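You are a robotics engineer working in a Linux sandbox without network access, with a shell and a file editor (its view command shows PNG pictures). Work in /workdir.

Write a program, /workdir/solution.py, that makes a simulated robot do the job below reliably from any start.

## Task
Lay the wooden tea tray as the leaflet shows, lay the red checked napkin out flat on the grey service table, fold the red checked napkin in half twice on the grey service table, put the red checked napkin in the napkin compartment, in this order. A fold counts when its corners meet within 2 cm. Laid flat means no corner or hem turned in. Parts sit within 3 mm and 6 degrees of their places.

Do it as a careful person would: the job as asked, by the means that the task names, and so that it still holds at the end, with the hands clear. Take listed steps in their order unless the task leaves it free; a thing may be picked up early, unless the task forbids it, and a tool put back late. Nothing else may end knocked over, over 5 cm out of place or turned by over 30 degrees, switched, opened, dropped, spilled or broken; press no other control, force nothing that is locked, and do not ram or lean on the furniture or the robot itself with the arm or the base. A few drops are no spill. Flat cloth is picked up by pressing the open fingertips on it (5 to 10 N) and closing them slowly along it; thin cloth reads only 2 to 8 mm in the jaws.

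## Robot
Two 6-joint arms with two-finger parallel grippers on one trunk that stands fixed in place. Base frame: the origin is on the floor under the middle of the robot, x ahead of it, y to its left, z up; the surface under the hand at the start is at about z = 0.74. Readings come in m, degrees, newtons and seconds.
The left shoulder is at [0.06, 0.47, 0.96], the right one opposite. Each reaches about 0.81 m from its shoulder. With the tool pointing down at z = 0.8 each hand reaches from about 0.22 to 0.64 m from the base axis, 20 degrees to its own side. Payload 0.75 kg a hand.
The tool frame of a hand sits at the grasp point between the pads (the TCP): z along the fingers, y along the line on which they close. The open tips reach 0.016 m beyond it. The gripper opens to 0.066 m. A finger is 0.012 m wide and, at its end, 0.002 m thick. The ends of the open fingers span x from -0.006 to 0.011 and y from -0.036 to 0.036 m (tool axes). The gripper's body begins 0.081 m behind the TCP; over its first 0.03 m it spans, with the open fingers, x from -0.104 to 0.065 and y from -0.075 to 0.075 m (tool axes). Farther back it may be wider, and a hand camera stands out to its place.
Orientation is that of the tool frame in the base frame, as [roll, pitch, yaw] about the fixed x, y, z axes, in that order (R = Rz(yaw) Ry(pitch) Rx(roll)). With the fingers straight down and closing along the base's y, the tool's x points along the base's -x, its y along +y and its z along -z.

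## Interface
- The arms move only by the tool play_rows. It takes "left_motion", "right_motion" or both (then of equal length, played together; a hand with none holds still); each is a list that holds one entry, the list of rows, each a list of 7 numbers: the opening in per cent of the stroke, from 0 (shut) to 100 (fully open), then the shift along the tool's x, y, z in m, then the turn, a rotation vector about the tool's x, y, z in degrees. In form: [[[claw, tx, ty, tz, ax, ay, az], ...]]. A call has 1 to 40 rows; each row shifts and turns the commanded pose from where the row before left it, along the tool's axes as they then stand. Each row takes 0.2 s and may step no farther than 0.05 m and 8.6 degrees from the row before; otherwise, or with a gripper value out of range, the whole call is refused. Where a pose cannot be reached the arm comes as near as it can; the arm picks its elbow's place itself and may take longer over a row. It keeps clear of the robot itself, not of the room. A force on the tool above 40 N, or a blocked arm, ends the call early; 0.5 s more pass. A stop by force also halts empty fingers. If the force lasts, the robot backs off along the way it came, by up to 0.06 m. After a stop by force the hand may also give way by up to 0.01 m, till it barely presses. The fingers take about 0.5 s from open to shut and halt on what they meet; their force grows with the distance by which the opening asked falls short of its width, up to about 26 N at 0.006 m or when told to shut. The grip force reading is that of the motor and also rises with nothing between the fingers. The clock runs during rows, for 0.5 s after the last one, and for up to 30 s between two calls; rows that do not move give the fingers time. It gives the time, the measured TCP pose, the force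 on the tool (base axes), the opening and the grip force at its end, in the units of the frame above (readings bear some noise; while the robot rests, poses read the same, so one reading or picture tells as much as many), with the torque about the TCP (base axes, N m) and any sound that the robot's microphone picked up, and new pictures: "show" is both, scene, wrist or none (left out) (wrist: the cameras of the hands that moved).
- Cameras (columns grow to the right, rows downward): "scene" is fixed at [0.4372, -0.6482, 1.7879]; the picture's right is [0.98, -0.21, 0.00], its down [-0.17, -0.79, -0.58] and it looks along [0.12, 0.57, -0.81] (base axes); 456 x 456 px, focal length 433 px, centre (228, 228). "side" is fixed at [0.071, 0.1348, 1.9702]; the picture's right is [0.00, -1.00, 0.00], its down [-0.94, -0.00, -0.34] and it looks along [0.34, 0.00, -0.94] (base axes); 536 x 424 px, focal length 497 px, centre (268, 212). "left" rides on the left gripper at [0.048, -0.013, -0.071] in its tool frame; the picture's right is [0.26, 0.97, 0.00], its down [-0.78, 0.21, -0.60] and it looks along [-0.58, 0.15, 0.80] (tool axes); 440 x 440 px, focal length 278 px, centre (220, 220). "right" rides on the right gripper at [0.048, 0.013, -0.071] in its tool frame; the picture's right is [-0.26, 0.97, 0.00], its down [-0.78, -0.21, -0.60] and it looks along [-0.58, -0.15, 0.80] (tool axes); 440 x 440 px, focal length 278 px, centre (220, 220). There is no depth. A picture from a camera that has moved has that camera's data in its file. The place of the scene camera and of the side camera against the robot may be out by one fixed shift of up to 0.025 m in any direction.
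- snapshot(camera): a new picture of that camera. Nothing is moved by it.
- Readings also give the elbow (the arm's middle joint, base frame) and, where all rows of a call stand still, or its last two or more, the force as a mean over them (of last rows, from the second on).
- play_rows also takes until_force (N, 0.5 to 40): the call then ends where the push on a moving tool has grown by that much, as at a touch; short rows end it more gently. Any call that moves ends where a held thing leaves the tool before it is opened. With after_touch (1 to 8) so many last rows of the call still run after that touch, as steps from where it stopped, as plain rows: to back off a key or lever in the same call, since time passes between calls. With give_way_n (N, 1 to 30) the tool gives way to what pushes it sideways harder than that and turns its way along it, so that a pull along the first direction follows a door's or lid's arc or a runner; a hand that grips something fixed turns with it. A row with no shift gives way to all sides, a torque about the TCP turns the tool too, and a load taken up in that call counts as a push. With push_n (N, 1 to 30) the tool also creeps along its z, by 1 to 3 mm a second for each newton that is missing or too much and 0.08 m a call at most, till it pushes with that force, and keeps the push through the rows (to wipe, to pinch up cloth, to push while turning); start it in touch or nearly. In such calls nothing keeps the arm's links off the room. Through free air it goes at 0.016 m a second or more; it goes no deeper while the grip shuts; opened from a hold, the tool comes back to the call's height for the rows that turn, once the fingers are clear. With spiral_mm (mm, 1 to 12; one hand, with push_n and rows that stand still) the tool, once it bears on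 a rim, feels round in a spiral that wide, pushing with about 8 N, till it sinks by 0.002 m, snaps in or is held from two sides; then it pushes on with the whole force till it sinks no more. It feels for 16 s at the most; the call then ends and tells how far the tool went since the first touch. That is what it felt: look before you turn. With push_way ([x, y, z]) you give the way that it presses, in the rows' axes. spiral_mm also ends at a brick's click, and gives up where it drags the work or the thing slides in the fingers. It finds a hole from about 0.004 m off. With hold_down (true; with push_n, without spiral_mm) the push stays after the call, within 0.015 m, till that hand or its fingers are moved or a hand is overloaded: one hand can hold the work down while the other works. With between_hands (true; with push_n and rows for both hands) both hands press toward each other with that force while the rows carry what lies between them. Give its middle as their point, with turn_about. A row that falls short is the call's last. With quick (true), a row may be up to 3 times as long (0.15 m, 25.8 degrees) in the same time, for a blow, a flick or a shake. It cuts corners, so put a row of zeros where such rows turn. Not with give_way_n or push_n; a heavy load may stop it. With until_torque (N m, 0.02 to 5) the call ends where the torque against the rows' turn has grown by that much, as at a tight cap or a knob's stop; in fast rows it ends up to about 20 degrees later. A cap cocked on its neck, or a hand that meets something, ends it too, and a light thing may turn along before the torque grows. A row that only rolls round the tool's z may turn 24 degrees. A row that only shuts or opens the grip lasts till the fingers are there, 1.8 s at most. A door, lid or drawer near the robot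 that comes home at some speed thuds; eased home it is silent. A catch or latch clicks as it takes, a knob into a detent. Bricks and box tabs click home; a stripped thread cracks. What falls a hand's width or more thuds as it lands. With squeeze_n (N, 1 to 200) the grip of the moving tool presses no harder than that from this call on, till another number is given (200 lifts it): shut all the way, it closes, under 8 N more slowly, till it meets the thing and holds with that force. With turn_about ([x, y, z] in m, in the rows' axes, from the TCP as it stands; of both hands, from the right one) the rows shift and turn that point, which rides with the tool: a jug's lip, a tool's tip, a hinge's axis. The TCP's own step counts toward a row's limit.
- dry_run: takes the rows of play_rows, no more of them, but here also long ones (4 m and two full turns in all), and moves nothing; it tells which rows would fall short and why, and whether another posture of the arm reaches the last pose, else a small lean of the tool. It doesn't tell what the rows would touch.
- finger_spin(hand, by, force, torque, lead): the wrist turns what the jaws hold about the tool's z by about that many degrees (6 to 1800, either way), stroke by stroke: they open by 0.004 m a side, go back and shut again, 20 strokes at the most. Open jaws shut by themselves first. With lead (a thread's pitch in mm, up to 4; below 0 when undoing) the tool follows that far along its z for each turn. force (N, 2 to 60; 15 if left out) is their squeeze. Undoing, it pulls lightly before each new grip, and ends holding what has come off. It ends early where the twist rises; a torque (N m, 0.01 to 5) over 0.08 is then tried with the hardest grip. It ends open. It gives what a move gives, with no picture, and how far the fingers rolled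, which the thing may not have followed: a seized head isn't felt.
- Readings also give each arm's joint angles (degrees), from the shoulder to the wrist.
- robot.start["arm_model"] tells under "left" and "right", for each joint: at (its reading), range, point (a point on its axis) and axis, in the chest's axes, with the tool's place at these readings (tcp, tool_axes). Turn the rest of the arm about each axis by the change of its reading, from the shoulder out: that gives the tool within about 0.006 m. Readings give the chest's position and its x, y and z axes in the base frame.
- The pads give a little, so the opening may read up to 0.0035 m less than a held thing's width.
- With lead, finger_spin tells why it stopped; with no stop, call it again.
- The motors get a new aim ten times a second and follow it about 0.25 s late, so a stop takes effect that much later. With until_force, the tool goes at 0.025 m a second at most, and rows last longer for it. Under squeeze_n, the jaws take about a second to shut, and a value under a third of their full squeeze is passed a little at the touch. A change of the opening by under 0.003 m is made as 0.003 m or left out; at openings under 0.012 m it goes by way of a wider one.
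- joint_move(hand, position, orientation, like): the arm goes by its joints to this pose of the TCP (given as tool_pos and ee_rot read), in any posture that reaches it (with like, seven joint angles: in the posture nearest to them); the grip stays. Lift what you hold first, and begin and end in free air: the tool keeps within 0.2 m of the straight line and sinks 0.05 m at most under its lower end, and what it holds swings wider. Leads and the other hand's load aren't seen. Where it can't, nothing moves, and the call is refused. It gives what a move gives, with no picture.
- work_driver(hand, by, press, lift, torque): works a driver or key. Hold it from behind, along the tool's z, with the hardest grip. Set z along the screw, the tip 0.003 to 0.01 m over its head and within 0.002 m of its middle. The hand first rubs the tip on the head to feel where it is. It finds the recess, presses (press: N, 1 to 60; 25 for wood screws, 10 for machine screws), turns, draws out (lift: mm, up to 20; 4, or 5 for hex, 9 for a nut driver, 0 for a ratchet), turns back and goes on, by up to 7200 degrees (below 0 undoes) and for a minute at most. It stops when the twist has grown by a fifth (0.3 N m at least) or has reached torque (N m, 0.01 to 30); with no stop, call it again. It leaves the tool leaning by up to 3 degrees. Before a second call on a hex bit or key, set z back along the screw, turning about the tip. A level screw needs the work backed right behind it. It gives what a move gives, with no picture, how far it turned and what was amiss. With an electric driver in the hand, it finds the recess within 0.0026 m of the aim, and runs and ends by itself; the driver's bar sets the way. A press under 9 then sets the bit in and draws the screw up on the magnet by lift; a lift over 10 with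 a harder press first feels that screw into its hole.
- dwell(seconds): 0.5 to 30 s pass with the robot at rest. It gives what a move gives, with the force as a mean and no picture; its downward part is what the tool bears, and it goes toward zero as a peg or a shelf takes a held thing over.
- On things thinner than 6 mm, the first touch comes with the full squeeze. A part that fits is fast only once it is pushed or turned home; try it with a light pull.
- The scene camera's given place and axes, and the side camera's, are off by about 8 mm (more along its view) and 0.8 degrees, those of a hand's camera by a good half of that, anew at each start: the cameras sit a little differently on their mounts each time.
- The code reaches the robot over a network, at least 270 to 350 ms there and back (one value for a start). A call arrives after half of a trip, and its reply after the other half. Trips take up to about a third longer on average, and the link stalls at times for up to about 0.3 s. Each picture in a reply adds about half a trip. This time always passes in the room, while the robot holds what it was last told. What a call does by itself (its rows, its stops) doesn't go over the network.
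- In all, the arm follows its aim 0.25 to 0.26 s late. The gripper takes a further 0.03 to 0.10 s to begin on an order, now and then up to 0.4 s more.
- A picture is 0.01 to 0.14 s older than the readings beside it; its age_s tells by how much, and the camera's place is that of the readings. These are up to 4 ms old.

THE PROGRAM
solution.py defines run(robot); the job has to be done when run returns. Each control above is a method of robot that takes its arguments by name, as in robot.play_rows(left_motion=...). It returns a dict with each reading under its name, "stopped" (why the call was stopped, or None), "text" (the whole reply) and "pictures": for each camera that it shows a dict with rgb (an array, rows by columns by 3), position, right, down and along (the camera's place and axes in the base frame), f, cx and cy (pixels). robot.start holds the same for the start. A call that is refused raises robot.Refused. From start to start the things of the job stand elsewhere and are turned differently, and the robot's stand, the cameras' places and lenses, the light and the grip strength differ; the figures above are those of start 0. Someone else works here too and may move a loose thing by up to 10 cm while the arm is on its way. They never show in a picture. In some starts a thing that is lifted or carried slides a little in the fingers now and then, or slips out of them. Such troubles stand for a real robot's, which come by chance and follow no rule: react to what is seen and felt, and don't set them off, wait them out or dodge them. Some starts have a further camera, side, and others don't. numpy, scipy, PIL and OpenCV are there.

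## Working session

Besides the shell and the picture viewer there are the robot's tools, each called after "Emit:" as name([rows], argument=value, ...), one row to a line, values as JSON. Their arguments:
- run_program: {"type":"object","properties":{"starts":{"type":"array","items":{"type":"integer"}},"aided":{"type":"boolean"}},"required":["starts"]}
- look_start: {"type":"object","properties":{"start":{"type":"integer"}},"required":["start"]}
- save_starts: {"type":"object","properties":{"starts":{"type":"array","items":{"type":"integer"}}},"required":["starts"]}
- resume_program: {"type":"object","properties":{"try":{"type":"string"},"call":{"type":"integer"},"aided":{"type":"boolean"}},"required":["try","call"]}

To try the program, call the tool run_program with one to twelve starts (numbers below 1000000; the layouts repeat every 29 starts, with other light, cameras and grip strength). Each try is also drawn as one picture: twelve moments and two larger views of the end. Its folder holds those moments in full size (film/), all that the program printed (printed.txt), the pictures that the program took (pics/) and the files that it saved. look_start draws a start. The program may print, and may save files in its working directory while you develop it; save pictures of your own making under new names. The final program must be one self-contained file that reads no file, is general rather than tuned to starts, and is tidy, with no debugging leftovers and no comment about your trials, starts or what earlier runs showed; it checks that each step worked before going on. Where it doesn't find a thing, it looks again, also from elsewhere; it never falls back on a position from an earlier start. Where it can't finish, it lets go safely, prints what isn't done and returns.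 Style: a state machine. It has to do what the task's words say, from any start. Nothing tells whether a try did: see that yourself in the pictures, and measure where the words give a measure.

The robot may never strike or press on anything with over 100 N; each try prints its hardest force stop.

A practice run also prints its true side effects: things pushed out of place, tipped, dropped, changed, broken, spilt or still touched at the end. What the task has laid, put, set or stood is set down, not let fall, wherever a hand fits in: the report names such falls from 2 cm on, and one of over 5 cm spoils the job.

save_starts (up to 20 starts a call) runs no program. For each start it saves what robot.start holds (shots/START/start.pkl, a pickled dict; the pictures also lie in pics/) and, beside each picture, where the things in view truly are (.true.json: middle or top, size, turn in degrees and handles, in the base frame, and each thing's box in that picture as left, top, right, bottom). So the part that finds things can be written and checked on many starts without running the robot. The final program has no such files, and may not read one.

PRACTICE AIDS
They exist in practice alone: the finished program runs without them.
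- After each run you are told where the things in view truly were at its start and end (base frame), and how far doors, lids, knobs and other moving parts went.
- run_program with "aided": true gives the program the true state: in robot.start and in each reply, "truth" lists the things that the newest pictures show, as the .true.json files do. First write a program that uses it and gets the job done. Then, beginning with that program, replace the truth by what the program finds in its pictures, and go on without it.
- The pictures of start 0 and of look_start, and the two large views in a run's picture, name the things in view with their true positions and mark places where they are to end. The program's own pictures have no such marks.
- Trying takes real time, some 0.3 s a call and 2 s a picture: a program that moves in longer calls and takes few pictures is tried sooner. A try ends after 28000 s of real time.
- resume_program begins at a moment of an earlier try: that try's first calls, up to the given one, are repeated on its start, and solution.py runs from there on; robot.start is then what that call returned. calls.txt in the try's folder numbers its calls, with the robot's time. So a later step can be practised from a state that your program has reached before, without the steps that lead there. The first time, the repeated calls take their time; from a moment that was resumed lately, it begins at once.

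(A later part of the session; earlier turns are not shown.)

Emit:
run_program(starts=[148,156,163,169,171,145,147,150,152,155,159,167], aided=true)

```text
start 148: the program ran to its end; ended at 836 s after 404 calls; force stops 0; side effects: none; picture: runs/021_start148/film.png
truly, at the start (base frame, m): small steel teapot middle [0.762, 0.454, 0.78], turned 132.0 degrees; tea infuser middle [0.436, 0.349, 0.764], turned -46.0 degrees; teapot lid middle [0.539, 0.218, 0.755], turned -156.0 degrees; clay cup middle [0.579, 0.334, 0.771], turned -178.0 degrees; red checked napkin middle [0.46, 0.023, 0.74], its own corners [[0.298, 0.195, 0.741], [0.291, -0.128, 0.741], [0.613, -0.142, 0.741], [0.621, 0.181, 0.741]], 100% lying open; grey service table top [0.62, 0.04, 0.74], turned -90.0 degrees; napkin compartment top [0.419, -0.305, 0.746], turned -90.0 degrees; wooden tea tray middle [0.488, -0.305, 0.753], turned -90.0 degrees
truly, at the end (base frame, m): small steel teapot middle [0.591, -0.349, 0.788], turned -90.0 degrees; tea infuser middle [0.592, -0.347, 0.797], turned -104.0 degrees; teapot lid middle [0.592, -0.346, 0.829], turned 145.0 degrees; clay cup middle [0.592, -0.231, 0.779], turned 150.0 degrees; red checked napkin middle [0.46, 0.023, 0.74], its own corners [[0.298, 0.195, 0.741], [0.291, -0.128, 0.741], [0.613, -0.142, 0.741], [0.621, 0.181, 0.741]], 100% lying open; grey service table top [0.62, 0.04, 0.74], turned -90.0 degrees; napkin compartment top [0.419, -0.305, 0.746], turned -90.0 degrees; wooden tea tray middle [0.488, -0.305, 0.753], turned -90.0 degrees
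recal 31 13 | real 1450

start 156: the program ran to its end; ended at 707 s after 387 calls; force stops 0; side effects: none; picture: runs/021_start156/film.png
truly, at the start (base frame, m): small steel teapot middle [0.554, 0.366, 0.78], turned 119.0 degrees; tea infuser middle [0.407, 0.376, 0.764], turned -174.0 degrees; teapot lid middle [0.228, 0.207, 0.755], turned -99.0 degrees; clay cup middle [0.293, 0.43, 0.771], turned -39.0 degrees; red checked napkin middle [0.421, 0.075, 0.74], its own corners [[0.322, 0.29, 0.741], [0.212, -0.014, 0.741], [0.514, -0.13, 0.741], [0.624, 0.174, 0.741]], 100% lying open; grey service table top [0.52, 0.04, 0.74], turned -90.0 degrees; napkin compartment top [0.319, -0.305, 0.746], turned -90.0 degrees; wooden tea tray middle [0.388, -0.305, 0.753], turned -90.0 degrees; tea tray leaflet middle [0.698, -0.271, 0.873], turned -88.0 degrees
truly, at the end (base frame, m): small steel teapot middle [0.491, -0.344, 0.788], turned -94.0 degrees; tea infuser middle [0.492, -0.341, 0.797], turned 104.0 degrees; teapot lid middle [0.492, -0.341, 0.829], turned -156.0 degrees; clay cup middle [0.49, -0.231, 0.779], turned -90.0 degrees; red checked napkin middle [0.421, 0.075, 0.74], its own corners [[0.322, 0.289, 0.741], [0.213, -0.014, 0.741], [0.514, -0.13, 0.741], [0.624, 0.174, 0.741]], 100% lying open; grey service table top [0.52, 0.04, 0.74], turned -90.0 degrees; napkin compartment top [0.319, -0.305, 0.746], turned -90.0 degrees; wooden tea tray middle [0.388, -0.305, 0.753], turned -90.0 degrees; tea tray leaflet middle [0.698, -0.271, 0.873], turned -88.0 degrees
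recal 29 9 | real 1261

start 163: the program ran to its end; ended at 511 s after 262 calls; force stops 0; side effects: none; picture: runs/021_start163/film.png
truly, at the start (base frame, m): small steel teapot middle [0.497, 0.481, 0.78], turned 83.0 degrees; tea infuser middle [0.475, 0.278, 0.764], turned 87.0 degrees; teapot lid middle [0.439, 0.614, 0.755], turned -130.0 degrees; clay cup middle [0.295, 0.311, 0.771], turned -60.0 degrees; red checked napkin middle [0.394, 0.062, 0.74], its own corners [[0.315, 0.284, 0.741], [0.189, -0.007, 0.715], [0.465, -0.132, 0.771], [0.604, 0.142, 0.741]], 100% lying open; grey service table top [0.57, 0.09, 0.74], turned -90.0 degrees; napkin compartment top [0.369, -0.255, 0.746], turned -90.0 degrees; wooden tea tray middle [0.438, -0.255, 0.753], turned -90.0 degrees; tea tray leaflet middle [0.729, -0.23, 0.873], turned -90.0 degrees
truly, at the end (base frame, m): small steel teapot middle [0.54, -0.294, 0.788], turned -91.0 degrees; teapot lid middle [0.54, -0.291, 0.829], turned 179.0 degrees; clay cup middle [0.541, -0.182, 0.779], turned -58.0 degrees; red checked napkin middle [0.495, -0.09, 0.759], its own corners [[0.519, -0.036, 0.741], [0.322, -0.022, 0.741], [0.476, -0.135, 0.789], [0.615, -0.001, 0.741]], 31% lying open; grey service table top [0.57, 0.09, 0.74], turned -90.0 degrees; napkin compartment top [0.369, -0.255, 0.746], turned -90.0 degrees; wooden tea tray middle [0.438, -0.255, 0.753], turned -90.0 degrees
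recal 31 10 | real 879

start 169: the program ran to its end; ended at 853 s after 395 calls; force stops 0; side effects: none; picture: runs/021_start169/film.png
truly, at the start (base frame, m): small steel teapot middle [0.588, 0.442, 0.78], turned 53.0 degrees; tea infuser middle [0.51, 0.288, 0.764], turned 6.0 degrees; teapot lid middle [0.339, 0.27, 0.755], turned -105.0 degrees; clay cup middle [0.45, 0.42, 0.771], turned -104.0 degrees; red checked napkin middle [0.435, 0.051, 0.741], its own corners [[0.327, 0.257, 0.755], [0.231, -0.048, 0.741], [0.538, -0.149, 0.741], [0.632, 0.16, 0.741]], 100% lying open; grey service table top [0.52, 0.04, 0.74], turned -90.0 degrees; napkin compartment top [0.319, -0.305, 0.746], turned -90.0 degrees; wooden tea tray middle [0.388, -0.305, 0.753], turned -90.0 degrees
truly, at the end (base frame, m): small steel teapot middle [0.494, -0.348, 0.788], turned -92.0 degrees; tea infuser middle [0.495, -0.346, 0.797], turned -69.0 degrees; teapot lid middle [0.493, -0.346, 0.833], turned -177.0 degrees; clay cup middle [0.45, 0.42, 0.771], turned -104.0 degrees; red checked napkin middle [0.493, -0.181, 0.764], its own corners [[0.549, -0.381, 0.806], [0.312, -0.222, 0.747], [0.527, -0.143, 0.741], [0.569, -0.112, 0.741]], 53% lying open; grey service table top [0.52, 0.04, 0.74], turned -90.0 degrees; napkin compartment top [0.319, -0.305, 0.746], turned -90.0 degrees; wooden tea tray middle [0.388, -0.305, 0.753], turned -90.0 degrees
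recal 24 7 | real 1529

start 171: the program ran to its end; ended at 549 s after 271 calls; force stops 0; side effects: none; picture: runs/021_start171/film.png
truly, at the start (base frame, m): small steel teapot middle [0.636, 0.304, 0.78], turned -27.0 degrees; tea infuser middle [0.452, 0.38, 0.764], turned -48.0 degrees; teapot lid middle [0.402, 0.245, 0.755], turned 105.0 degrees; clay cup middle [0.494, 0.513, 0.771], turned -38.0 degrees; red checked napkin middle [0.466, 0.053, 0.741], its own corners [[0.382, 0.26, 0.777], [0.255, -0.024, 0.74], [0.547, -0.157, 0.741], [0.673, 0.141, 0.741]], 100% lying open; grey service table top [0.62, 0.04, 0.74], turned -90.0 degrees; napkin compartment top [0.419, -0.305, 0.746], turned -90.0 degrees; wooden tea tray middle [0.488, -0.305, 0.753], turned -90.0 degrees
truly, at the end (base frame, m): small steel teapot middle [0.59, -0.344, 0.788], turned -91.0 degrees; tea infuser middle [0.591, -0.342, 0.797], turned -127.0 degrees; teapot lid middle [0.59, -0.341, 0.829], turned 46.0 degrees; clay cup middle [0.593, -0.231, 0.779], turned -89.0 degrees; red checked napkin middle [0.465, 0.044, 0.742], its own corners [[0.367, 0.091, 0.741], [0.255, -0.024, 0.74], [0.548, -0.157, 0.741], [0.668, 0.143, 0.741]], 90% lying open; grey service table top [0.62, 0.04, 0.74], turned -90.0 degrees; napkin compartment top [0.419, -0.305, 0.746], turned -90.0 degrees; wooden tea tray middle [0.488, -0.305, 0.753], turned -90.0 degrees
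recal 28 9 | real 922

start 145: the program ran to its end; ended at 410 s after 191 calls; force stops 0; side effects: none; picture: runs/021_start145/film.png
truly, at the start (base frame, m): small steel teapot middle [0.478, 0.561, 0.78], turned -167.0 degrees; tea infuser middle [0.414, 0.401, 0.764], turned 21.0 degrees; teapot lid middle [0.39, 0.273, 0.755], turned -89.0 degrees; clay cup middle [0.594, 0.274, 0.771], turned 3.0 degrees; red checked napkin middle [0.438, 0.042, 0.74], its own corners [[0.287, 0.223, 0.741], [0.26, -0.099, 0.741], [0.582, -0.132, 0.741], [0.608, 0.19, 0.741]], 100% lying open; grey service table top [0.57, 0.09, 0.74], turned -90.0 degrees; napkin compartment top [0.369, -0.255, 0.746], turned -90.0 degrees; wooden tea tray middle [0.438, -0.255, 0.753], turned -90.0 degrees; tea tray leaflet middle [0.749, -0.118, 0.873], turned -97.0 degrees
truly, at the end (base frame, m): small steel teapot middle [0.54, -0.296, 0.788], turned -90.0 degrees; tea infuser middle [0.541, -0.293, 0.797], turned -57.0 degrees; teapot lid middle [0.541, -0.294, 0.829], turned -162.0 degrees; clay cup middle [0.541, -0.182, 0.779], turned -47.0 degrees; red checked napkin middle [0.438, 0.042, 0.74], its own corners [[0.288, 0.222, 0.741], [0.261, -0.099, 0.741], [0.582, -0.132, 0.741], [0.606, 0.191, 0.741]], 100% lying open; grey service table top [0.57, 0.09, 0.74], turned -90.0 degrees; napkin compartment top [0.369, -0.255, 0.746], turned -90.0 degrees; wooden tea tray middle [0.438, -0.255, 0.753], turned -90.0 degrees
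recal 29 9 | real 722

start 147: the program ran to its end; ended at 425 s after 206 calls; force stops 0; side effects: none; picture: runs/021_start147/film.png
truly, at the start (base frame, m): small steel teapot middle [0.498, 0.237, 0.78], turned -171.0 degrees; tea infuser middle [0.292, 0.216, 0.764], turned 12.0 degrees; teapot lid middle [0.288, 0.348, 0.755], turned 26.0 degrees; clay cup middle [0.427, 0.385, 0.771], turned -132.0 degrees; red checked napkin middle [0.414, 0.011, 0.74], its own corners [[0.22, 0.147, 0.741], [0.278, -0.171, 0.741], [0.597, -0.12, 0.741], [0.539, 0.198, 0.741]], 100% lying open; grey service table top [0.52, 0.04, 0.74], turned -90.0 degrees; napkin compartment top [0.319, -0.305, 0.746], turned -90.0 degrees; wooden tea tray middle [0.388, -0.305, 0.753], turned -90.0 degrees; tea tray leaflet middle [0.705, -0.183, 0.873], turned -98.0 degrees
truly, at the end (base frame, m): small steel teapot middle [0.49, -0.345, 0.788], turned -90.0 degrees; tea infuser middle [0.49, -0.342, 0.797], turned -54.0 degrees; teapot lid middle [0.489, -0.342, 0.829], turned -47.0 degrees; clay cup middle [0.491, -0.23, 0.779], turned 159.0 degrees; red checked napkin middle [0.413, 0.011, 0.74], its own corners [[0.22, 0.147, 0.741], [0.278, -0.171, 0.741], [0.596, -0.119, 0.741], [0.539, 0.198, 0.741]], 100% lying open; grey service table top [0.52, 0.04, 0.74], turned -90.0 degrees; napkin compartment top [0.319, -0.305, 0.746], turned -90.0 degrees; wooden tea tray middle [0.388, -0.305, 0.753], turned -90.0 degrees
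recal 30 10 | real 687

start 150: the program ran to its end; ended at 339 s after 153 calls; force stops 0; side effects: none; picture: runs/021_start150/film.png
truly, at the start (base frame, m): small steel teapot middle [0.539, 0.492, 0.78], turned -147.0 degrees; tea infuser middle [0.453, 0.294, 0.764], turned 158.0 degrees; teapot lid middle [0.654, 0.266, 0.755], turned 88.0 degrees; clay cup middle [0.313, 0.293, 0.771], turned 84.0 degrees; red checked napkin middle [0.437, 0.047, 0.741], its own corners [[0.22, 0.139, 0.741], [0.346, -0.134, 0.779], [0.644, -0.043, 0.741], [0.521, 0.255, 0.741]], 100% lying open; grey service table top [0.57, 0.09, 0.74], turned -90.0 degrees; napkin compartment top [0.369, -0.255, 0.746], turned -90.0 degrees; wooden tea tray middle [0.438, -0.255, 0.753], turned -90.0 degrees; tea tray leaflet middle [0.743, -0.151, 0.873], turned -94.0 degrees
truly, at the end (base frame, m): small steel teapot middle [0.541, -0.295, 0.788], turned -89.0 degrees; tea infuser middle [0.543, -0.292, 0.797], turned 95.0 degrees; teapot lid middle [0.542, -0.292, 0.829], turned 9.0 degrees; clay cup middle [0.541, -0.182, 0.779], turned 64.0 degrees; red checked napkin middle [0.437, 0.047, 0.741], its own corners [[0.221, 0.139, 0.741], [0.346, -0.134, 0.779], [0.644, -0.043, 0.741], [0.521, 0.255, 0.741]], 100% lying open; grey service table top [0.57, 0.09, 0.74], turned -90.0 degrees; napkin compartment top [0.369, -0.255, 0.746], turned -90.0 degrees; wooden tea tray middle [0.438, -0.255, 0.753], turned -90.0 degrees
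recal 29 9 | real 557

start 152: the program ran to its end; ended at 533 s after 267 calls; force stops 0; side effects: none; picture: runs/021_start152/film.png
truly, at the start (base frame, m): small steel teapot middle [0.444, 0.266, 0.78], turned -73.0 degrees; tea infuser middle [0.314, 0.29, 0.764], turned 110.0 degrees; teapot lid middle [0.454, 0.403, 0.755], turned -89.0 degrees; clay cup middle [0.693, 0.258, 0.771], turned 122.0 degrees; red checked napkin middle [0.438, 0.034, 0.74], its own corners [[0.239, 0.162, 0.741], [0.31, -0.154, 0.741], [0.626, -0.089, 0.741], [0.555, 0.226, 0.741]], 100% lying open; grey service table top [0.52, 0.04, 0.74], turned -90.0 degrees; napkin compartment top [0.319, -0.305, 0.746], turned -90.0 degrees; wooden tea tray middle [0.388, -0.305, 0.753], turned -90.0 degrees; tea tray leaflet middle [0.751, -0.067, 0.873], turned -90.0 degrees
truly, at the end (base frame, m): small steel teapot middle [0.489, -0.344, 0.788], turned -91.0 degrees; tea infuser middle [0.489, -0.34, 0.797], turned 45.0 degrees; teapot lid middle [0.489, -0.342, 0.829], turned -178.0 degrees; clay cup middle [0.492, -0.231, 0.779], turned 51.0 degrees; red checked napkin middle [0.438, 0.034, 0.74], its own corners [[0.239, 0.162, 0.741], [0.31, -0.154, 0.741], [0.626, -0.089, 0.741], [0.555, 0.226, 0.741]], 100% lying open; grey service table top [0.52, 0.04, 0.74], turned -90.0 degrees; napkin compartment top [0.319, -0.305, 0.746], turned -90.0 degrees; wooden tea tray middle [0.388, -0.305, 0.753], turned -90.0 degrees
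recal 29 9 | real 921

start 155: the program ran to its end; ended at 592 s after 301 calls; force stops 0; side effects: none; picture: runs/021_start155/film.png
truly, at the start (base frame, m): small steel teapot middle [0.668, 0.233, 0.78], turned 18.0 degrees; tea infuser middle [0.474, 0.214, 0.764], turned -36.0 degrees; teapot lid middle [0.388, 0.38, 0.755], turned 98.0 degrees; clay cup middle [0.506, 0.352, 0.771], turned -106.0 degrees; red checked napkin middle [0.382, -0.008, 0.74], its own corners [[0.198, 0.141, 0.741], [0.233, -0.18, 0.741], [0.555, -0.151, 0.741], [0.52, 0.17, 0.741]], 100% lying open; grey service table top [0.52, 0.04, 0.74], turned -90.0 degrees; napkin compartment top [0.319, -0.305, 0.746], turned -90.0 degrees; wooden tea tray middle [0.388, -0.305, 0.753], turned -90.0 degrees
truly, at the end (base frame, m): small steel teapot middle [0.495, -0.347, 0.788], turned -91.0 degrees; tea infuser middle [0.494, -0.345, 0.797], turned -128.0 degrees; teapot lid middle [0.495, -0.345, 0.829], turned 20.0 degrees; clay cup middle [0.49, -0.231, 0.779], turned -155.0 degrees; red checked napkin middle [0.382, -0.008, 0.74], its own corners [[0.198, 0.141, 0.741], [0.233, -0.18, 0.741], [0.555, -0.151, 0.741], [0.52, 0.17, 0.741]], 100% lying open; grey service table top [0.52, 0.04, 0.74], turned -90.0 degrees; napkin compartment top [0.319, -0.305, 0.746], turned -90.0 degrees; wooden tea tray middle [0.388, -0.305, 0.753], turned -90.0 degrees
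recal 30 9 | real 1016

start 159: the program ran to its end; ended at 657 s after 329 calls; force stops 0; side effects: none; picture: runs/021_start159/film.png
truly, at the start (base frame, m): small steel teapot middle [0.459, 0.448, 0.78], turned -82.0 degrees; tea infuser middle [0.294, 0.391, 0.764], turned 102.0 degrees; teapot lid middle [0.433, 0.311, 0.755], turned 35.0 degrees; clay cup middle [0.323, 0.486, 0.771], turned -23.0 degrees; red checked napkin middle [0.386, 0.087, 0.74], its own corners [[0.193, 0.219, 0.729], [0.252, -0.097, 0.741], [0.57, -0.041, 0.741], [0.509, 0.276, 0.741]], 100% lying open; grey service table top [0.57, 0.09, 0.74], turned -90.0 degrees; napkin compartment top [0.369, -0.255, 0.746], turned -90.0 degrees; wooden tea tray middle [0.438, -0.255, 0.753], turned -90.0 degrees
truly, at the end (base frame, m): small steel teapot middle [0.545, -0.297, 0.788], turned -94.0 degrees; tea infuser middle [0.546, -0.295, 0.797], turned 17.0 degrees; teapot lid middle [0.546, -0.293, 0.829], turned -43.0 degrees; clay cup middle [0.54, -0.182, 0.779], turned -98.0 degrees; red checked napkin middle [0.386, 0.087, 0.74], its own corners [[0.193, 0.219, 0.729], [0.252, -0.097, 0.741], [0.57, -0.041, 0.741], [0.509, 0.276, 0.741]], 100% lying open; grey service table top [0.57, 0.09, 0.74], turned -90.0 degrees; napkin compartment top [0.369, -0.255, 0.746], turned -90.0 degrees; wooden tea tray middle [0.438, -0.255, 0.753], turned -90.0 degrees
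recal 29 9 | real 1108

start 167: the program ran to its end; ended at 592 s after 323 calls; force stops 0; side effects: none; picture: runs/021_start167/film.png
truly, at the start (base frame, m): small steel teapot middle [0.684, 0.429, 0.78], turned -37.0 degrees; tea infuser middle [0.368, 0.281, 0.764], turned 69.0 degrees; teapot lid middle [0.535, 0.402, 0.755], turned -135.0 degrees; clay cup middle [0.379, 0.424, 0.771], turned 13.0 degrees; red checked napkin middle [0.406, 0.08, 0.74], its own corners [[0.249, 0.257, 0.741], [0.233, -0.066, 0.741], [0.555, -0.089, 0.741], [0.571, 0.233, 0.741]], 100% lying open; grey service table top [0.57, 0.09, 0.74], turned -90.0 degrees; napkin compartment top [0.369, -0.255, 0.746], turned -90.0 degrees; wooden tea tray middle [0.438, -0.255, 0.753], turned -90.0 degrees
truly, at the end (base frame, m): small steel teapot middle [0.54, -0.369, 0.788], turned -101.0 degrees; tea infuser middle [0.541, -0.366, 0.797], turned -6.0 degrees; teapot lid middle [0.541, -0.366, 0.829], turned 125.0 degrees; clay cup middle [0.541, -0.181, 0.771], turned 9.0 degrees; red checked napkin middle [0.407, 0.08, 0.74], its own corners [[0.249, 0.256, 0.741], [0.233, -0.066, 0.741], [0.555, -0.089, 0.741], [0.571, 0.233, 0.741]], 100% lying open; grey service table top [0.57, 0.09, 0.74], turned -90.0 degrees; napkin compartment top [0.378, -0.305, 0.746], turned -100.0 degrees; wooden tea tray middle [0.446, -0.317, 0.753], turned -100.0 degrees
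recal 29 9 | real 1032
```

```bash
cd /workdir/runs; for s in 148 156 ; do echo == $s; grep -v "low \|STATE next\|   take \|STATE check" 021_start$s/out.txt | cut -c1-150; done
```

```text
== 148
STATE find_tray t 0 n 0
STATE find_parts t 39 n 10
STATE hand_over t 45 n 12
   near teapot 0.91 [ 0.6 -0.4  0.1] cost 10.8
hand_over: the hand doesn't get down round the teapot
STATE find_parts t 70 n 21
STATE hand_over t 78 n 23
   near teapot 0.79 [ 0.6 -0.6 -0.2] cost 10.5
hand_over: the hand doesn't get down round the teapot
STATE find_parts t 103 n 32
STATE hand_over t 110 n 34
   near teapot 0.57 [-2.3 -0.3 -2.1] cost 10.2
   near teapot 0.89 [-0.3 -0.4 -0.1] cost 10.2
hand_over: the hand doesn't get down round the teapot
STATE find_parts t 139 n 44
STATE hand_over t 146 n 46
   near teapot 0.88 [-0.1 -1.2  0.1] cost 10.1
hand_over: the hand doesn't get down round the teapot
STATE find_parts t 164 n 55
STATE hand_over t 171 n 57
   near teapot 0.88 [-0.9 -0.5  0.8] cost 8.8
   held w16.0
   held w16.0
   set [ 2.3 -0.5  2.8] [-1.6  3.   4. ]
STATE place_part t 206 n 72
   near teapot 1.53 [ 0.4 -0.4  0.2] cost 3.2
   held w14.0
   held w14.0
   set [-0.6 -0.1  4. ] [ 0.2 -0.3 -3.7]
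  tray 0.72 [[0.5, 0.8, 0.1], [-0.4, 0.8, 1.8]]
  check teapot 1.51 [1.  3.3] rise -0.7 twist -2.5 
STATE place_part t 249 n 90
   near teapot 1.51 [ 1.  -0.9  0.2] cost 1.3
   held w14.0
   set [0.2 0.3 5.4] [ 5.5  0.6 -2.8]
  tray 0.66 [[0.3, 1.0, 0.4], [-0.4, 1.0, 1.6]]
  check teapot 1.52 [-3.7  4.2] rise -0.7 twist 8.0 
STATE place_part t 281 n 108
   near teapot 1.45 [ 0.5 -1.   0.1] cost 1.1
   held w14.4
   set [0.7 0.1 4.5] [ 5.4  0.6 -2.5]
  tray 0.72 [[-0.0, 1.0, 0.4], [-0.9, 1.0, 1.8]]
  check teapot 1.52 [-0.8  3.9] rise -0.5 twist 0.0 
STATE place_part t 312 n 126
   near teapot 1.48 [ 0.9 -0.9  0.1] cost 1.3
   held w14.4
   set [0.4 0.5 2.2] [ 7.7  2.2 -2.8]
  tray 0.72 [[-0.3, 0.9, 0.2], [-1.0, 0.9, 1.3]]
  check teapot 1.50 [-2.1  3. ] rise -0.8 twist 0.0 
STATE place_part t 343 n 143
   near teapot 1.50 [ 0.8 -0.7  0. ] cost 1.3
   held w14.4
   set [-0.5 -0.3  5.5] [-1.7 -1.1 -3.4]
  tray 0.73 [[0.1, 0.5, 0.1], [-0.5, 0.5, 1.8]]
  check teapot 1.49 [-1.4  1.2] rise -0.7 twist -0.2 
STATE hand_over t 376 n 163
   near infuser 1.72 [-0.1 -0.2  0. ] cost 0.9
   held w54.4 0.82 0.85 [-0.8  0.4 -0.3] [0.4 0.1 0. ]
   held w54.4 0.97 0.86 [ 0.4 -0.4 -0.3] [-0.2 -0.2 -0. ]
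   set [ 1.  -2.5  1.7] [-4.2  3.7  5. ]
STATE place_part t 405 n 177
   near infuser 1.67 [ 0.9 -0.3 -0.1] cost 1.1
   held w56.8 0.82 0.90 [ 0.9 -0.4  1. ] [-0.5 -1.   0. ]
   held w56.8 0.84 0.90 [ 0.1 -0.1 -0.1] [-0.2 -0.   0. ]
   set [ 0.6 -0.2 21.2] [0.7 0.7 0.4]
  check infuser 1.33 [0.7 0.5] rise 0.7 twist 0.0 
  tray 0.74 [[0.1, 0.2, -0.0], [-0.8, 0.2, 1.5]]
  check filled teapot 1.50 [-1.3  1.1] rise -0.4 twist 0.0 
STATE place_part t 449 n 201
   near filled teapot 1.51 [ 0.5 -0.6 -0.3] cost 1.3
   held w18.4
   set [-0.5  0.2  5.9] [-1.6 -0.7 -2.1]
  tray 0.74 [[0.4, 0.7, 0.2], [-0.6, 0.6, 1.8]]
  check filled teapot 1.43 [ 1.4 -2.6] rise 0.4 twist 0.8 
STATE place_part t 483 n 218
   near filled teapot 1.36 [ 0.4 -0.8 -1. ] cost 1.3
   held w18.4
   set [-0.  -0.5  4.6] [ 0.7 -0.5  3.5]
  tray 0.72 [[0.3, 0.8, 0.4], [-0.6, 0.8, 2.0]]
  check filled teapot 1.42 [ 0.2 -5.1] rise 0.8 twist -1.9 
STATE place_part t 517 n 236
   near filled teapot 1.41 [ 0.3  0.  -1.6] cost 1.3
   held w18.4
   set [ 0.4 -0.2  5.3] [-3.6 -0.8  3.9]
  tray 0.72 [[0.3, 0.6, 0.3], [-0.6, 0.6, 1.9]]
  check filled teapot 1.35 [ 2.9 -2.9] rise 0.4 twist -0.8 
STATE place_part t 562 n 256
   near filled teapot 1.30 [ 0.5 -0.4 -0.8] cost 1.3
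   held w18.4
   set [-0.4  0.1  6.3] [-6.2 -0.8 -1.1]
  tray 0.72 [[0.1, 0.7, -0.0], [-0.7, 0.6, 1.7]]
  check filled teapot 1.34 [ 2.6 -2.8] rise 0.3 twist -2.8 
STATE place_part t 594 n 273
   near filled teapot 1.33 [ 0.4 -0.3 -1.2] cost 1.1
   held w18.4
   set [0.5 0.6 4.3] [2.3 1.3 3.8]
  tray 0.71 [[0.4, 0.9, 0.0], [-0.5, 0.9, 1.8]]
  check filled teapot 1.33 [ 2.6 -4.3] rise 0.4 twist -4.7 
STATE place_part t 632 n 294
   near filled teapot 1.29 [ 0.1 -0.2 -1.2] cost 1.1
   held w18.4
   set [0.1 0.3 5.7] [ 5.3  1.2 -3.6]
  tray 0.71 [[0.3, 0.6, 0.4], [-0.5, 0.6, 1.9]]
  check filled teapot 1.38 [ 0.4 -5.9] rise 0.7 twist 0.6 
The filled teapot is not quite in its place.
STATE hand_over t 664 n 311
   near lid 1.65 [ 0.1 -0.2 -0.7] cost 0.9
   held w14.0 0.93 0.46 [-0.1  0.1 -0.1] [ 0.1 -0.1  0. ]
   held w14.0 0.89 0.46 [-0.   0.   0.1] [-0.   0.1 -0. ]
   set [ 3.6 -1.6  1.6] [ 0.1 -0.6  4. ]
STATE place_part t 695 n 327
   near lid 1.61 [ 0.7 -0.  -0.7] cost 1.4
   held w14.4 0.85 0.49 [ 0.7  0.3 -0.2] [ 0.2 -1.5  0. ]
   held w14.4 0.78 0.49 [-0.1 -0.1 -0. ] [-0.6  0.3 -0. ]
   set [ 0.1 -0.1 13.6] [-4.9 -1.5  0.2]
  check lid 1.64 [0.6 0.4] rise 0.1 twist 0.0 [ 0.3 -1.3]
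STATE hand_over t 732 n 346
   near cup 1.69 [-1.  -0.1  1.7] cost 1.0
   held w56.4 0.65 0.83 [-0.3  0.4  0.5] [ 0.2 -0.  -0. ]
   held w56.0 0.77 0.83 [ 0.  -0.  -0.8] [-0. -0.  0.]
   set [ 0.7 -2.   1.4] [ 1.4 -0.7  6.5]
STATE place_part t 762 n 361
   near cup 1.50 [ 0.3 -0.7  1.6] cost 2.2
   held w56.4 0.47 0.80 [-1.5 -4.4  3.9] [0. 0. 0.]
   held w56.4 0.73 0.83 [0.3 0.8 0.2] [ 0.3  0.2 -0. ]
   set [1.  1.  6.4] [-6.1 -2.2  0. ]
  tray 0.58 [[-0.6, 0.3, -1.2], [-1.3, 0.3, 0.2]]
  check cup 1.66 [0.4 1.5] rise -0.5 twist 0.0 
STATE place_part t 803 n 384
   near cup 1.67 [-0.6 -0.1  1.4] cost 2.2
   held w55.2 0.79 0.77 [0.5 0.1 0.6] [ 0.4 -0.3  0. ]
   set [-0.1 -0.3  3.3] [-1.6 -0.9 -0.1]
  tray 0.57 [[-0.7, 0.4, -1.1], [-1.2, 0.4, 0.3]]
  check cup 1.64 [-0.2 -0.2] rise -0.4 twist 0.0 
STATE finish t 833 n 403
recal 31 13
== 156
STATE find_tray t 0 n 0
STATE find_parts t 42 n 11
STATE hand_over t 48 n 13
   near teapot 1.50 [0.6 0.5 1.7] cost 0.7
   held w14.6
   held w14.6
   set [ 1.7 -0.3 -1.2] [ 0.7 -1.  -0.8]
STATE place_part t 75 n 27
   near teapot 1.53 [-1.2 -0.1  0.9] cost 1.6
   held w14.6
   held w14.6
   set [ 0.8 -0.2  3.7] [ 0.4  0.1 -4. ]
  tray 0.75 [[-0.6, -0.7, -0.2], [-0.8, -0.7, -0.3]]
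  check teapot 1.49 [4.4 0.1] rise -1.0 twist 1.6 
STATE place_part t 124 n 50
   near teapot 1.33 [ 0.4 -0.2  0.6] cost 1.3
   held w14.3
   set [0.4 0.2 4.1] [ 0.6 -0.5 -0.3]
  tray 0.74 [[-0.2, -0.6, -0.1], [-0.4, -0.6, -0.3]]
  check teapot 1.49 [1.1 4.2] rise -1.1 twist -3.9 
STATE place_part t 152 n 66
   near teapot 1.46 [-0.2  0.6  0.8] cost 1.1
   held w14.3
   set [0.4 1.2 3.5] [-1.4  0.2  0.1]
  tray 0.72 [[-0.4, -0.6, -0.1], [-0.3, -0.6, -0.5]]
  check teapot 1.47 [-2.5  2.5] rise -1.1 twist 0.7 
STATE place_part t 184 n 87
   near teapot 1.45 [-0.3  0.3  0.8] cost 1.3
   held w14.6
   set [0.6 0.2 4.7] [-3.1 -0.2 -0.7]
  tray 0.74 [[-0.4, -0.3, -0.1], [-0.6, -0.3, -0.2]]
  check teapot 1.46 [1.5 1.6] rise -1.0 twist -1.2 
STATE place_part t 216 n 106
   near teapot 1.39 [0.4 0.2 1. ] cost 1.1
   held w14.6
   set [-0.1 -0.1  4. ] [-3.4  0.  -0.7]
  tray 0.71 [[-0.7, -0.4, -0.2], [-0.8, -0.4, -0.5]]
  check teapot 1.46 [-2.8  2.2] rise -1.2 twist -0.9 
STATE place_part t 248 n 125
   near teapot 1.34 [0.3 0.1 0.7] cost 1.3
   held w14.3
   set [-0.9 -1.5  2.7] [ 0.7  0.  -0.6]
  tray 0.74 [[-0.5, -0.6, -0.1], [-0.5, -0.6, -0.4]]
  check teapot 1.41 [-3.   0.7] rise -1.1 twist 5.9 
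STATE place_part t 282 n 146
   near teapot 1.37 [0.3 0.8 0.8] cost 1.1
   held w14.6
   set [-0.3  0.1  3.3] [-1.7 -0.8 -2.6]
  tray 0.73 [[-0.6, -0.8, -0.1], [-0.6, -0.8, -0.4]]
  check teapot 1.50 [1.  3.1] rise -1.1 twist -4.8 
The teapot is not quite in its place.
STATE hand_over t 314 n 167
   near infuser 1.67 [-0.5  0.3  2.2] cost 0.1
   held w53.5 0.80 0.82 [0.  0.6 2.5] [ 0.3 -0.7 -0. ]
   held w53.5 0.87 0.82 [ 0.3 -0.3 -0.2] [-0.2 -0.3  0. ]
   set [-0.8 -2.1 -0.4] [-2.6  5.1  2.4]
STATE place_part t 342 n 182
   near infuser 1.48 [-0.6 -0.1  0.3] cost 0.1
   held w56.6 0.89 0.92 [ 1.6 -0.2  1. ] [-0.6 -1.6  0. ]
   held w56.6 0.74 0.92 [-0.1 -0.2  0.1] [-0.3  0.   0. ]
   set [-2.  -0.4 13.2] [1.3 0.5 2.5]
  check infuser 1.21 [-0.7 -0.3] rise 0.4 twist 0.0 
  tray 0.73 [[-0.3, -0.6, 0.0], [-0.4, -0.6, -0.2]]
  check filled teapot 1.28 [1.2 3.2] rise -1.0 twist -4.0 
STATE place_part t 385 n 206
   near filled teapot 1.32 [ 0.2 -0.4  1.1] cost 1.1
   held w18.5
   set [ 0.8 -0.3  4. ] [1.2 0.  7.2]
  tray 0.75 [[-0.4, -0.8, -0.2], [-0.4, -0.8, -0.3]]
  check filled teapot 1.41 [ 2.7 -4.3] rise -1.1 twist -1.6 
STATE place_part t 425 n 228
   near filled teapot 1.36 [-0.2  0.1  0.8] cost 1.1
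   held w18.5
   set [1.1 0.8 4.6] [-0.3 -0.7  7.3]
  tray 0.74 [[-0.2, -0.5, -0.2], [-0.2, -0.5, -0.4]]
  check filled teapot 1.54 [ 2.9 -4.4] rise -0.1 twist 1.7 
STATE place_part t 461 n 249
   near filled teapot 1.32 [ 0.2  0.7 -0.2] cost 1.3
   held w18.5
   set [0.3 0.6 4.8] [-3.8 -1.  -0.9]
  tray 0.74 [[-0.3, -0.5, -0.2], [-0.4, -0.5, -0.2]]
  check filled teapot 1.56 [ 4.7 -4.4] rise -0.3 twist -1.2 
STATE place_part t 493 n 266
   near filled teapot 1.48 [-0.4  0.   0.7] cost 1.3
   held w18.2
   set [ 1.1 -0.7  4.9] [ 3.9 -1.3  9.9]
  tray 0.75 [[-0.4, -0.4, -0.1], [-0.6, -0.4, -0.3]]
  check filled teapot 1.57 [ 0.1 -0.6] rise -0.2 twist -3.5 
STATE hand_over t 527 n 285
   near lid 1.48 [ 0.1 -2.1  4.3] cost 2.4
   held w14.3 1.00 0.53 [0.  0.3 1.3] [-0.2 -0.5 -0. ]
   held w14.3 1.00 0.52 [-0.1  0.   0.2] [ 0.2 -0.   0. ]
   set [ 1.1 -1.9 -0.5] [ 3.2 -5.6  8.6]
STATE place_part t 556 n 301
   near lid 1.64 [-0.3  0.1 -0.8] cost 0.1
   held w14.3 0.85 0.50 [0.2 0.4 0. ] [0.2 0.  0. ]
   held w14.3 0.80 0.51 [-0.1 -0.   0.1] [ 0.2 -0.1  0. ]
   set [ 0.6 -0.1 11.4] [-0.4 -0.5  0.8]
  check lid 1.64 [ 0.8 -0.4] rise 0.1 twist 0.0 [ 0.3 -0.5]
STATE hand_over t 592 n 320
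   near cup 1.64 [-1.6  0.4  5.7] cost 0.0
   held w55.7 0.76 0.75 [0.5 0.5 4. ] [ 0.4 -0.9 -0. ]
   held w55.7 0.79 0.75 [ 0.1 -0.1 -0. ] [-0.1 -0.1  0. ]
   set [ 0.2 -1.1 -1. ] [-3.2  6.4  0.4]
STATE place_part t 619 n 334
   near cup 1.68 [-0.9 -0.3  1.9] cost 0.2
   held w55.7 0.74 0.78 [ 0.2 -0.   0.5] [-0.2 -0.4 -0. ]
   held w55.7 0.63 0.77 [-1.7  0.2  1. ] [1.6 0.9 0. ]
   set [-0.3 -0.2  2. ] [ 4.1  2.1 -1.2]
  tray 0.62 [[0.4, -0.5, 0.4], [0.5, -0.5, -0.2]]
  check cup 1.63 [ 2.4 -1.1] rise -1.2 twist 0.0 
STATE place_part t 656 n 354
   near cup 1.70 [-0.5  0.2  1.7] cost 0.5
   held w55.7 0.59 0.77 [-2.4 -0.4  1.9] [1.2 1.5 0. ]
   set [0.  0.2 5.2] [-0.3  0.1  0.4]
  tray 0.61 [[0.1, -0.2, 0.4], [0.2, -0.2, 0.0]]
  check cup 1.65 [ 3.5 -0.4] rise -1.1 twist 0.0 
STATE place_part t 680 n 370
   near cup 1.71 [-0.7  0.3  1.2] cost 0.4
   held w56.3 0.85 0.83 [-0.3  0.1  0.9] [0.2 0.3 0. ]
   set [-0.6 -0.3  2.5] [2.5 1.8 0. ]
  tray 0.60 [[0.6, -0.4, 0.5], [0.6, -0.4, -0.1]]
  check cup 1.64 [ 0.  -0.7] rise -1.0 twist 0.0 
STATE finish t 704 n 386
recal 29 9
```

```bash
cd /workdir/runs; grep "take \[" 021_start148/out.txt | head -6; for s in 163 169 171 167; do echo == $s; grep -v "low \|STATE next\|   take \|STATE check\|  tray \|held w..\..$" 021_start$s/out.txt | cut -c1-110 | awk '/near (filled )?teapot/ && c++>1 {next} /check (filled )?teapot/ {printf "%s |", $0; next} /STATE place/ {next} /   set / {next} {print}'; done
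```

```text
   take [2.  1.5 5.8] None
   take [2.  1.  4.8] None
   take [3.5 0.7 4.9] None
   take [2.  0.2 5. ] None
   take [ 1.3 -0.2  1. ] None
   take [ 0.7 -0.6 -0.6] None
== 163
STATE find_tray t 0 n 0
STATE find_parts t 43 n 11
STATE hand_over t 51 n 14
   near teapot 1.46 [-0.6 -0.3  1.1] cost 1.0
   near teapot 1.49 [-1.   0.1  1.4] cost 2.0
  check teapot 1.50 [-5.3  4.8] rise -0.5 twist -2.5  |  check teapot 1.46 [-1.8  0.2] rise -0.5 twist 0.7  |  check teapot 1.44 [-1.3 -1.4] rise -0.6 twist 2.0  |  check teapot 1.51 [-0.3 -0.2] rise -0.5 twist -0.7  |STATE hand_over t 216 n 105
   near infuser 1.71 [-0.4 -0.9 -0.1] cost 0.1
   held w52.5 0.79 0.81 [-0.5 -0.4  1.7] [-0.1  0.5  0. ]
   held w52.1 0.92 0.80 [0.6 1.6 0.7] [ 3.1 -0.   0. ]
   near infuser 1.45 [-0.2  0.   0.5] cost 0.6
   held w54.8 0.83 0.89 [-0.6  0.4 -0.2] [-0.1  0.8 -0. ]
place_part: the infuser is not in the hand (stopped in row 9 (right hand): the held thing left the tool; the c
STATE find_parts t 269 n 132
   near infuser 1.50 [-0.2 -0.5  0.8] cost 0.0
   held w54.8 0.82 0.89 [-0.1 -0.4 -0.1] [-0.5  0.3  0. ]
   held w54.8 0.80 0.89 [-0.2 -0.   0. ] [-0.   0.2 -0. ]
  check infuser 1.42 [0.7 0.6] rise 0.2 twist 0.0 
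  check filled teapot 1.45 [0.1 0.1] rise 0.6 twist -1.1  |STATE hand_over t 326 n 160
   near lid 1.69 [-0.9  0.7  0.1] cost 3.7
   held w14.2 0.96 0.45 [ 0.1 -0.4 -2.1] [-0.5  0.3  0. ]
   held w14.2 1.00 0.45 [-0.  -0.   0.1] [-0.2  0.1 -0. ]
   near lid 1.70 [ 0.1  0.6 -0.5] cost 0.6
   held w14.2 0.97 0.50 [ 0.2  0.7 -0.4] [0.1 0.2 0. ]
   held w14.2 0.87 0.50 [ 0.  -0.1 -0.2] [-0.2  0.1  0. ]
  check lid 1.51 [-0.5 -0. ] rise -0.2 twist 0.0 [ 0.1 -0.7]
STATE hand_over t 394 n 194
   near cup 1.65 [-0.5  0.2  2.3] cost 0.1
   held w55.8 0.75 0.83 [0.2 0.2 1.2] [ 0.2 -0.2 -0. ]
   held w54.8 0.22 0.80 [2.  1.5 0. ] [0. 0. 0.]
   near cup 1.55 [-1.1 -0.5  2. ] cost 1.1
   held w55.1 0.11 0.78 [ 7.5 -0.4 -4.4] [0. 0. 0.]
   held w55.1 0.64 0.80 [-1.   0.   0.8] [-0.  1. -0.]
  check cup 1.61 [-1.8  4.7] rise -0.3 twist 0.0 
   near cup 1.57 [-0.3  0.3  1.9] cost 0.9
   held w56.4 0.56 0.78 [-1.8 -0.   2.5] [ 1.5  1.1 -0. ]
  check cup 1.62 [ 2.1 -0.1] rise -1.2 twist 0.0 
   near cup 1.63 [-1.   0.3  2.4] cost 1.0
   held w55.8 0.29 0.85 [ 1.1 -2.7 -0.2] [0. 0. 0.]
  check cup 1.58 [ 0.7 -1. ] rise -1.0 twist 0.0 
STATE finish t 508 n 261
recal 31 10
== 169
STATE find_tray t 0 n 0
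STATE find_parts t 43 n 11
STATE hand_over t 49 n 13
   near teapot 1.42 [-0.2 -0.4  0.9] cost 0.8
   near teapot 1.44 [-0.6 -0.2  0.9] cost 1.4
  check teapot 1.45 [-5.1 -2.7] rise -1.3 twist 3.2  |  check teapot 1.49 [-1.1  4.3] rise -1.3 twist -3.0  |  check teapot 1.44 [-1.6  1. ] rise -1.3 twist -0.9  |  check teapot 1.48 [0.8 3.8] rise -1.3 twist -3.8  |  check teapot 1.46 [-4.3  1.1] rise -1.2 twist -0.7  |  check teapot 1.47 [ 0.6 -0.8] rise -1.4 twist 1.0  |STATE hand_over t 286 n 144
   near infuser 1.70 [ 0.5 -0.5 -0.2] cost 0.0
   held w53.8 0.79 0.82 [-0.8  0.   1. ] [0.1 0.5 0. ]
   held w53.8 0.82 0.82 [ 0.2 -0.4 -0.3] [-0.4 -0.2  0. ]
   near infuser 1.68 [-0.4 -0.2  0.1] cost 0.1
   held w56.8 0.85 0.89 [-0.9 -0.1 -0.5] [0.  0.5 0. ]
   held w55.8 0.84 0.88 [ 0.1  0.4 -0.2] [ 0.3 -0.1 -0. ]
  check infuser 1.29 [5.5 1.5] rise 0.2 twist 0.0 
  check filled teapot 1.36 [7.  1.2] rise -1.2 twist -1.5  |  check filled teapot 1.53 [ 4.3 -2.8] rise -0.1 twist -1.4  |  check filled teapot 1.37 [ 1.  -5.1] rise -0.2 twist 1.7  |  check filled teapot 1.41 [ 1.6 -7.4] rise 0.0 twist 1.5  |  check filled teapot 1.36 [ 2.7 -3. ] rise -0.1 twist 4.0  |  check filled teapot 1.39 [ 2.3 -5.4] rise -0.4 twist 1.4  |  check filled teapot 1.35 [ 3.2 -3.9] rise -0.2 twist 0.1  |The filled teapot is not quite in its place.
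STATE hand_over t 569 n 291
   near lid 1.57 [-0.3 -0.3  0.2] cost 0.0
   held w14.0 0.41 0.82 [ -3.    3.7 -10.9] [0. 0. 0.]
   held w13.7 0.31 0.65 [-3.4  3.1  1.5] [0. 0. 0.]
   near lid 1.40 [-0.1  0.   0.3] cost 0.1
   held w14.2 0.85 0.43 [-0.2  0.2 -0.5] [ 0.3  0.5 -0. ]
   held w14.2 0.58 0.44 [ 0.2 -0.  -0.1] [-0.2 -0.5 -0. ]
  check lid 1.53 [1.4 1.2] rise 3.3 twist 0.0 [ 6.3 -5.3]
   near lid 0.87 [-0.4  2.3  3.3] cost 0.1
   near lid 0.93 [-0.9  2.4  4.9] cost 0.1
   near lid 0.85 [-0.6  2.4  2.4] cost 0.1
place_part: the lid doesn't stay where it is
STATE find_parts t 646 n 333
find_parts: the lid is not in sight
STATE find_parts t 680 n 344
find_parts: the lid is not in sight
STATE find_parts t 714 n 354
find_parts: the lid is not in sight
STATE find_parts t 748 n 364
find_parts: the lid is not in sight
STATE find_parts t 782 n 374
find_parts: the lid is not in sight
STATE find_parts t 816 n 384
find_parts: the lid is not in sight
Not done: the job stops at the step find_parts.
STATE finish t 850 n 394
recal 24 7
== 171
STATE find_tray t 0 n 0
STATE find_parts t 40 n 10
STATE hand_over t 75 n 20
   near teapot 1.57 [-0.5  0.2  0.6] cost 2.8
   near teapot 1.45 [0.5 0.3 0.4] cost 2.5
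  check teapot 1.48 [-2.9 -0.1] rise 0.4 twist 2.8  |  check teapot 1.49 [-4.4  0.8] rise 0.1 twist 1.1  |  check teapot 1.51 [-1.1 -1. ] rise 0.0 twist 0.4  |STATE hand_over t 212 n 90
   near infuser 1.71 [-0.7 -0.   0.4] cost 1.0
   held w53.6 0.81 0.81 [-0.9 -0.3  1.3] [ 0.   0.1 -0. ]
   held w53.6 0.98 0.82 [ 0.6 -0.4 -0.4] [-0.2 -0.4 -0. ]
   near infuser 1.67 [ 0.2  0.2 -0.6] cost 1.8
   held w56.7 0.96 0.88 [-0.3  0.2  0.9] [ 0.5  0.4 -0. ]
   held w55.5 0.90 0.88 [-0.1 -0.2 -0.1] [-0.3  0.8  0. ]
  check infuser 1.59 [ 1.5 -0.3] rise 1.6 twist 0.0 
  check filled teapot 1.37 [-0.6 -1.1] rise 0.5 twist 0.5  |STATE find_parts t 286 n 128
STATE hand_over t 294 n 131
   near lid 1.66 [-0.2  0.1  0.2] cost 1.0
   held w13.9 1.00 0.42 [-0.  -0.  -5.1] [-0.4 -0.2  0. ]
   held w13.9 0.94 0.42 [-0.  -0.   0.1] [-0.1 -0.1  0. ]
   near lid 1.64 [ 0.2  0.5 -0.4] cost 1.6
   held w14.6 0.78 0.42 [ 1.7  2.3 -0.2] [ 1.1 -0.2 -0. ]
   held w14.3 0.73 0.40 [ 0.5 -0.   0.2] [ 0.1 -1.6  0. ]
  check lid 1.62 [-0.4  0.1] rise 0.4 twist 0.0 [ 0.2 -0.5]
STATE hand_over t 357 n 163
   near cup 1.64 [-0.7 -0.1  2. ] cost 1.0
   held w55.8 0.47 0.75 [-4.4 -3.6  4.3] [0. 0. 0.]
   held w55.8 0.81 0.82 [-0.5  0.4  1. ] [-0.2  0.3  0. ]
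   near cup 1.31 [-1.6 -2.2  6.1] cost 2.4
   held w55.2 0.72 0.85 [ 1.8  2.6 -4.8] [0.5 0.4 0. ]
   held w55.2 0.72 0.83 [-1.8 -0.8  1. ] [0.6 1.2 0. ]
  check cup 1.65 [2.3 0.6] rise 0.8 twist 0.0 
   near cup 1.71 [-0.5  0.1  1.5] cost 2.7
   held w56.4 0.62 0.80 [-1.4  0.7  1.4] [1.5 1.1 0. ]
  check cup 1.67 [2. 0.] rise 0.6 twist 0.0 
   near cup 1.69 [-0.6  0.2  1.2] cost 2.6
   held w56.4 0.60 0.80 [-0.8  0.3  1.7] [1.1 0.6 0. ]
  check cup 1.71 [ 2.3 -0.1] rise 0.7 twist 0.0 
   near cup 1.72 [-0.4 -0.2  0.7] cost 2.6
   held w56.4 0.67 0.80 [-1.8  0.3  2.3] [1.4 1.4 0. ]
  check cup 1.70 [ 3.  -0.4] rise 0.7 twist 0.0 
   near cup 1.69 [-0.2 -0.2  1.1] cost 2.7
   held w56.4 0.66 0.80 [-1.3  0.6  1.4] [1.4 0.9 0. ]
  check cup 1.63 [1.9 0.2] rise 0.7 twist 0.0 
STATE finish t 546 n 270
recal 28 9
== 167
STATE find_tray t 0 n 0
STATE find_parts t 42 n 11
STATE hand_over t 54 n 15
   near teapot 1.48 [-0.4 -0.   0.4] cost 4.0
   near teapot 1.49 [-0.1 -0.1  0.1] cost 1.5
  check teapot 1.49 [-1.7  2.1] rise -0.2 twist -1.6  |  check teapot 1.54 [-2.   0.4] rise -0.1 twist 12.0  |  check teapot 1.49 [-0.9 -1.6] rise -0.2 twist 1.9  |  check teapot 1.50 [-0.8  5.3] rise -0.4 twist -6.0  |  check teapot 1.49 [-1.9  0.8] rise -0.4 twist -10.7  |  check teapot 1.49 [-0.9  0. ] rise -0.4 twist 13.2  |  check teapot 1.52 [-1.  1.] rise -0.4 twist 12.0  |The teapot is not quite in its place.
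STATE hand_over t 299 n 156
   near infuser 1.70 [ 0.1  0.3 -0.3] cost 0.0
   held w53.2 0.81 0.84 [-0.3 -0.2  0.2] [0.1 0.2 0. ]
   held w52.1 0.89 0.83 [0.7 0.4 0.8] [-0.4 -1.5  0. ]
   near infuser 1.53 [-0.1  0.5  0.2] cost 0.6
   held w55.1 0.78 0.88 [-0.2 -0.6 -0.3] [-0.1  0.1 -0. ]
   held w55.1 0.85 0.88 [-0.1 -0.   0.1] [-0.1  0.1 -0. ]
  check infuser 1.55 [1.2 0.3] rise 1.1 twist 0.0 
  check filled teapot 1.38 [-0.7  1. ] rise -0.1 twist -1.0  |STATE hand_over t 368 n 193
   near lid 1.69 [0.3 0.1 0. ] cost 0.1
   held w14.3 0.79 0.53 [ 0.2  0.  -0.5] [ 0.1 -0.3  0. ]
   held w14.3 0.97 0.53 [-0.1  0.1  0.1] [ 0.2  0.1 -0. ]
   near lid 1.66 [-0.   0.3 -0.4] cost 0.5
   held w14.3 1.00 0.44 [0.8 2.2 0.1] [1.2 0.5 0. ]
   held w14.3 0.91 0.44 [ 0. -0.  0.] [-0.  -0.2  0. ]
  check lid 1.65 [0.2 0.3] rise 0.2 twist 0.0 [ 0.3 -0.1]
STATE hand_over t 434 n 229
   near cup 1.64 [-0.7  0.5  1.4] cost 0.1
   held w55.4 0.71 0.75 [-1.2  0.1  0.6] [0.  0.3 0. ]
   held w55.4 0.74 0.75 [-0.  -0.1 -0.1] [-0.  0. -0.]
   near cup 1.57 [-0.2 -0.1  0.9] cost 1.1
   held w56.4 0.77 0.83 [-0.5  0.6  0.2] [0.6 0.5 0. ]
   held w54.3 0.18 0.77 [-0.7 -2.9 -0.5] [0. 0. 0.]
  check cup 0.00 [16.1  0.1] rise -1.6 twist 0.0 
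   near cup 1.72 [-0.8 -0.3  1.2] cost 2.6
   held w55.1 0.84 0.82 [-0.4  0.   0.7] [ 0.3  0.3 -0. ]
   held w55.1 0.65 0.82 [ 0.  0. -0.] [ 0. -0.  0.]
  check cup 1.17 [-2.5 -2.2] rise -7.7 twist 0.0 
   near cup 1.65 [-0.2  0.2  0.8] cost 1.0
   held w56.4 0.71 0.82 [-0.   0.4  0.6] [ 0.3  0.2 -0. ]
  check cup 1.09 [-1.6 -1.2] rise -7.6 twist 0.0 
   near cup 1.65 [-0.3  0.3  1.5] cost 1.0
   held w56.4 0.77 0.82 [-0.6 -0.3  0.5] [ 0.2  0.3 -0. ]
  check cup 1.14 [-1.6 -0.9] rise -7.4 twist 0.0 
STATE finish t 589 n 322
recal 29 9
```

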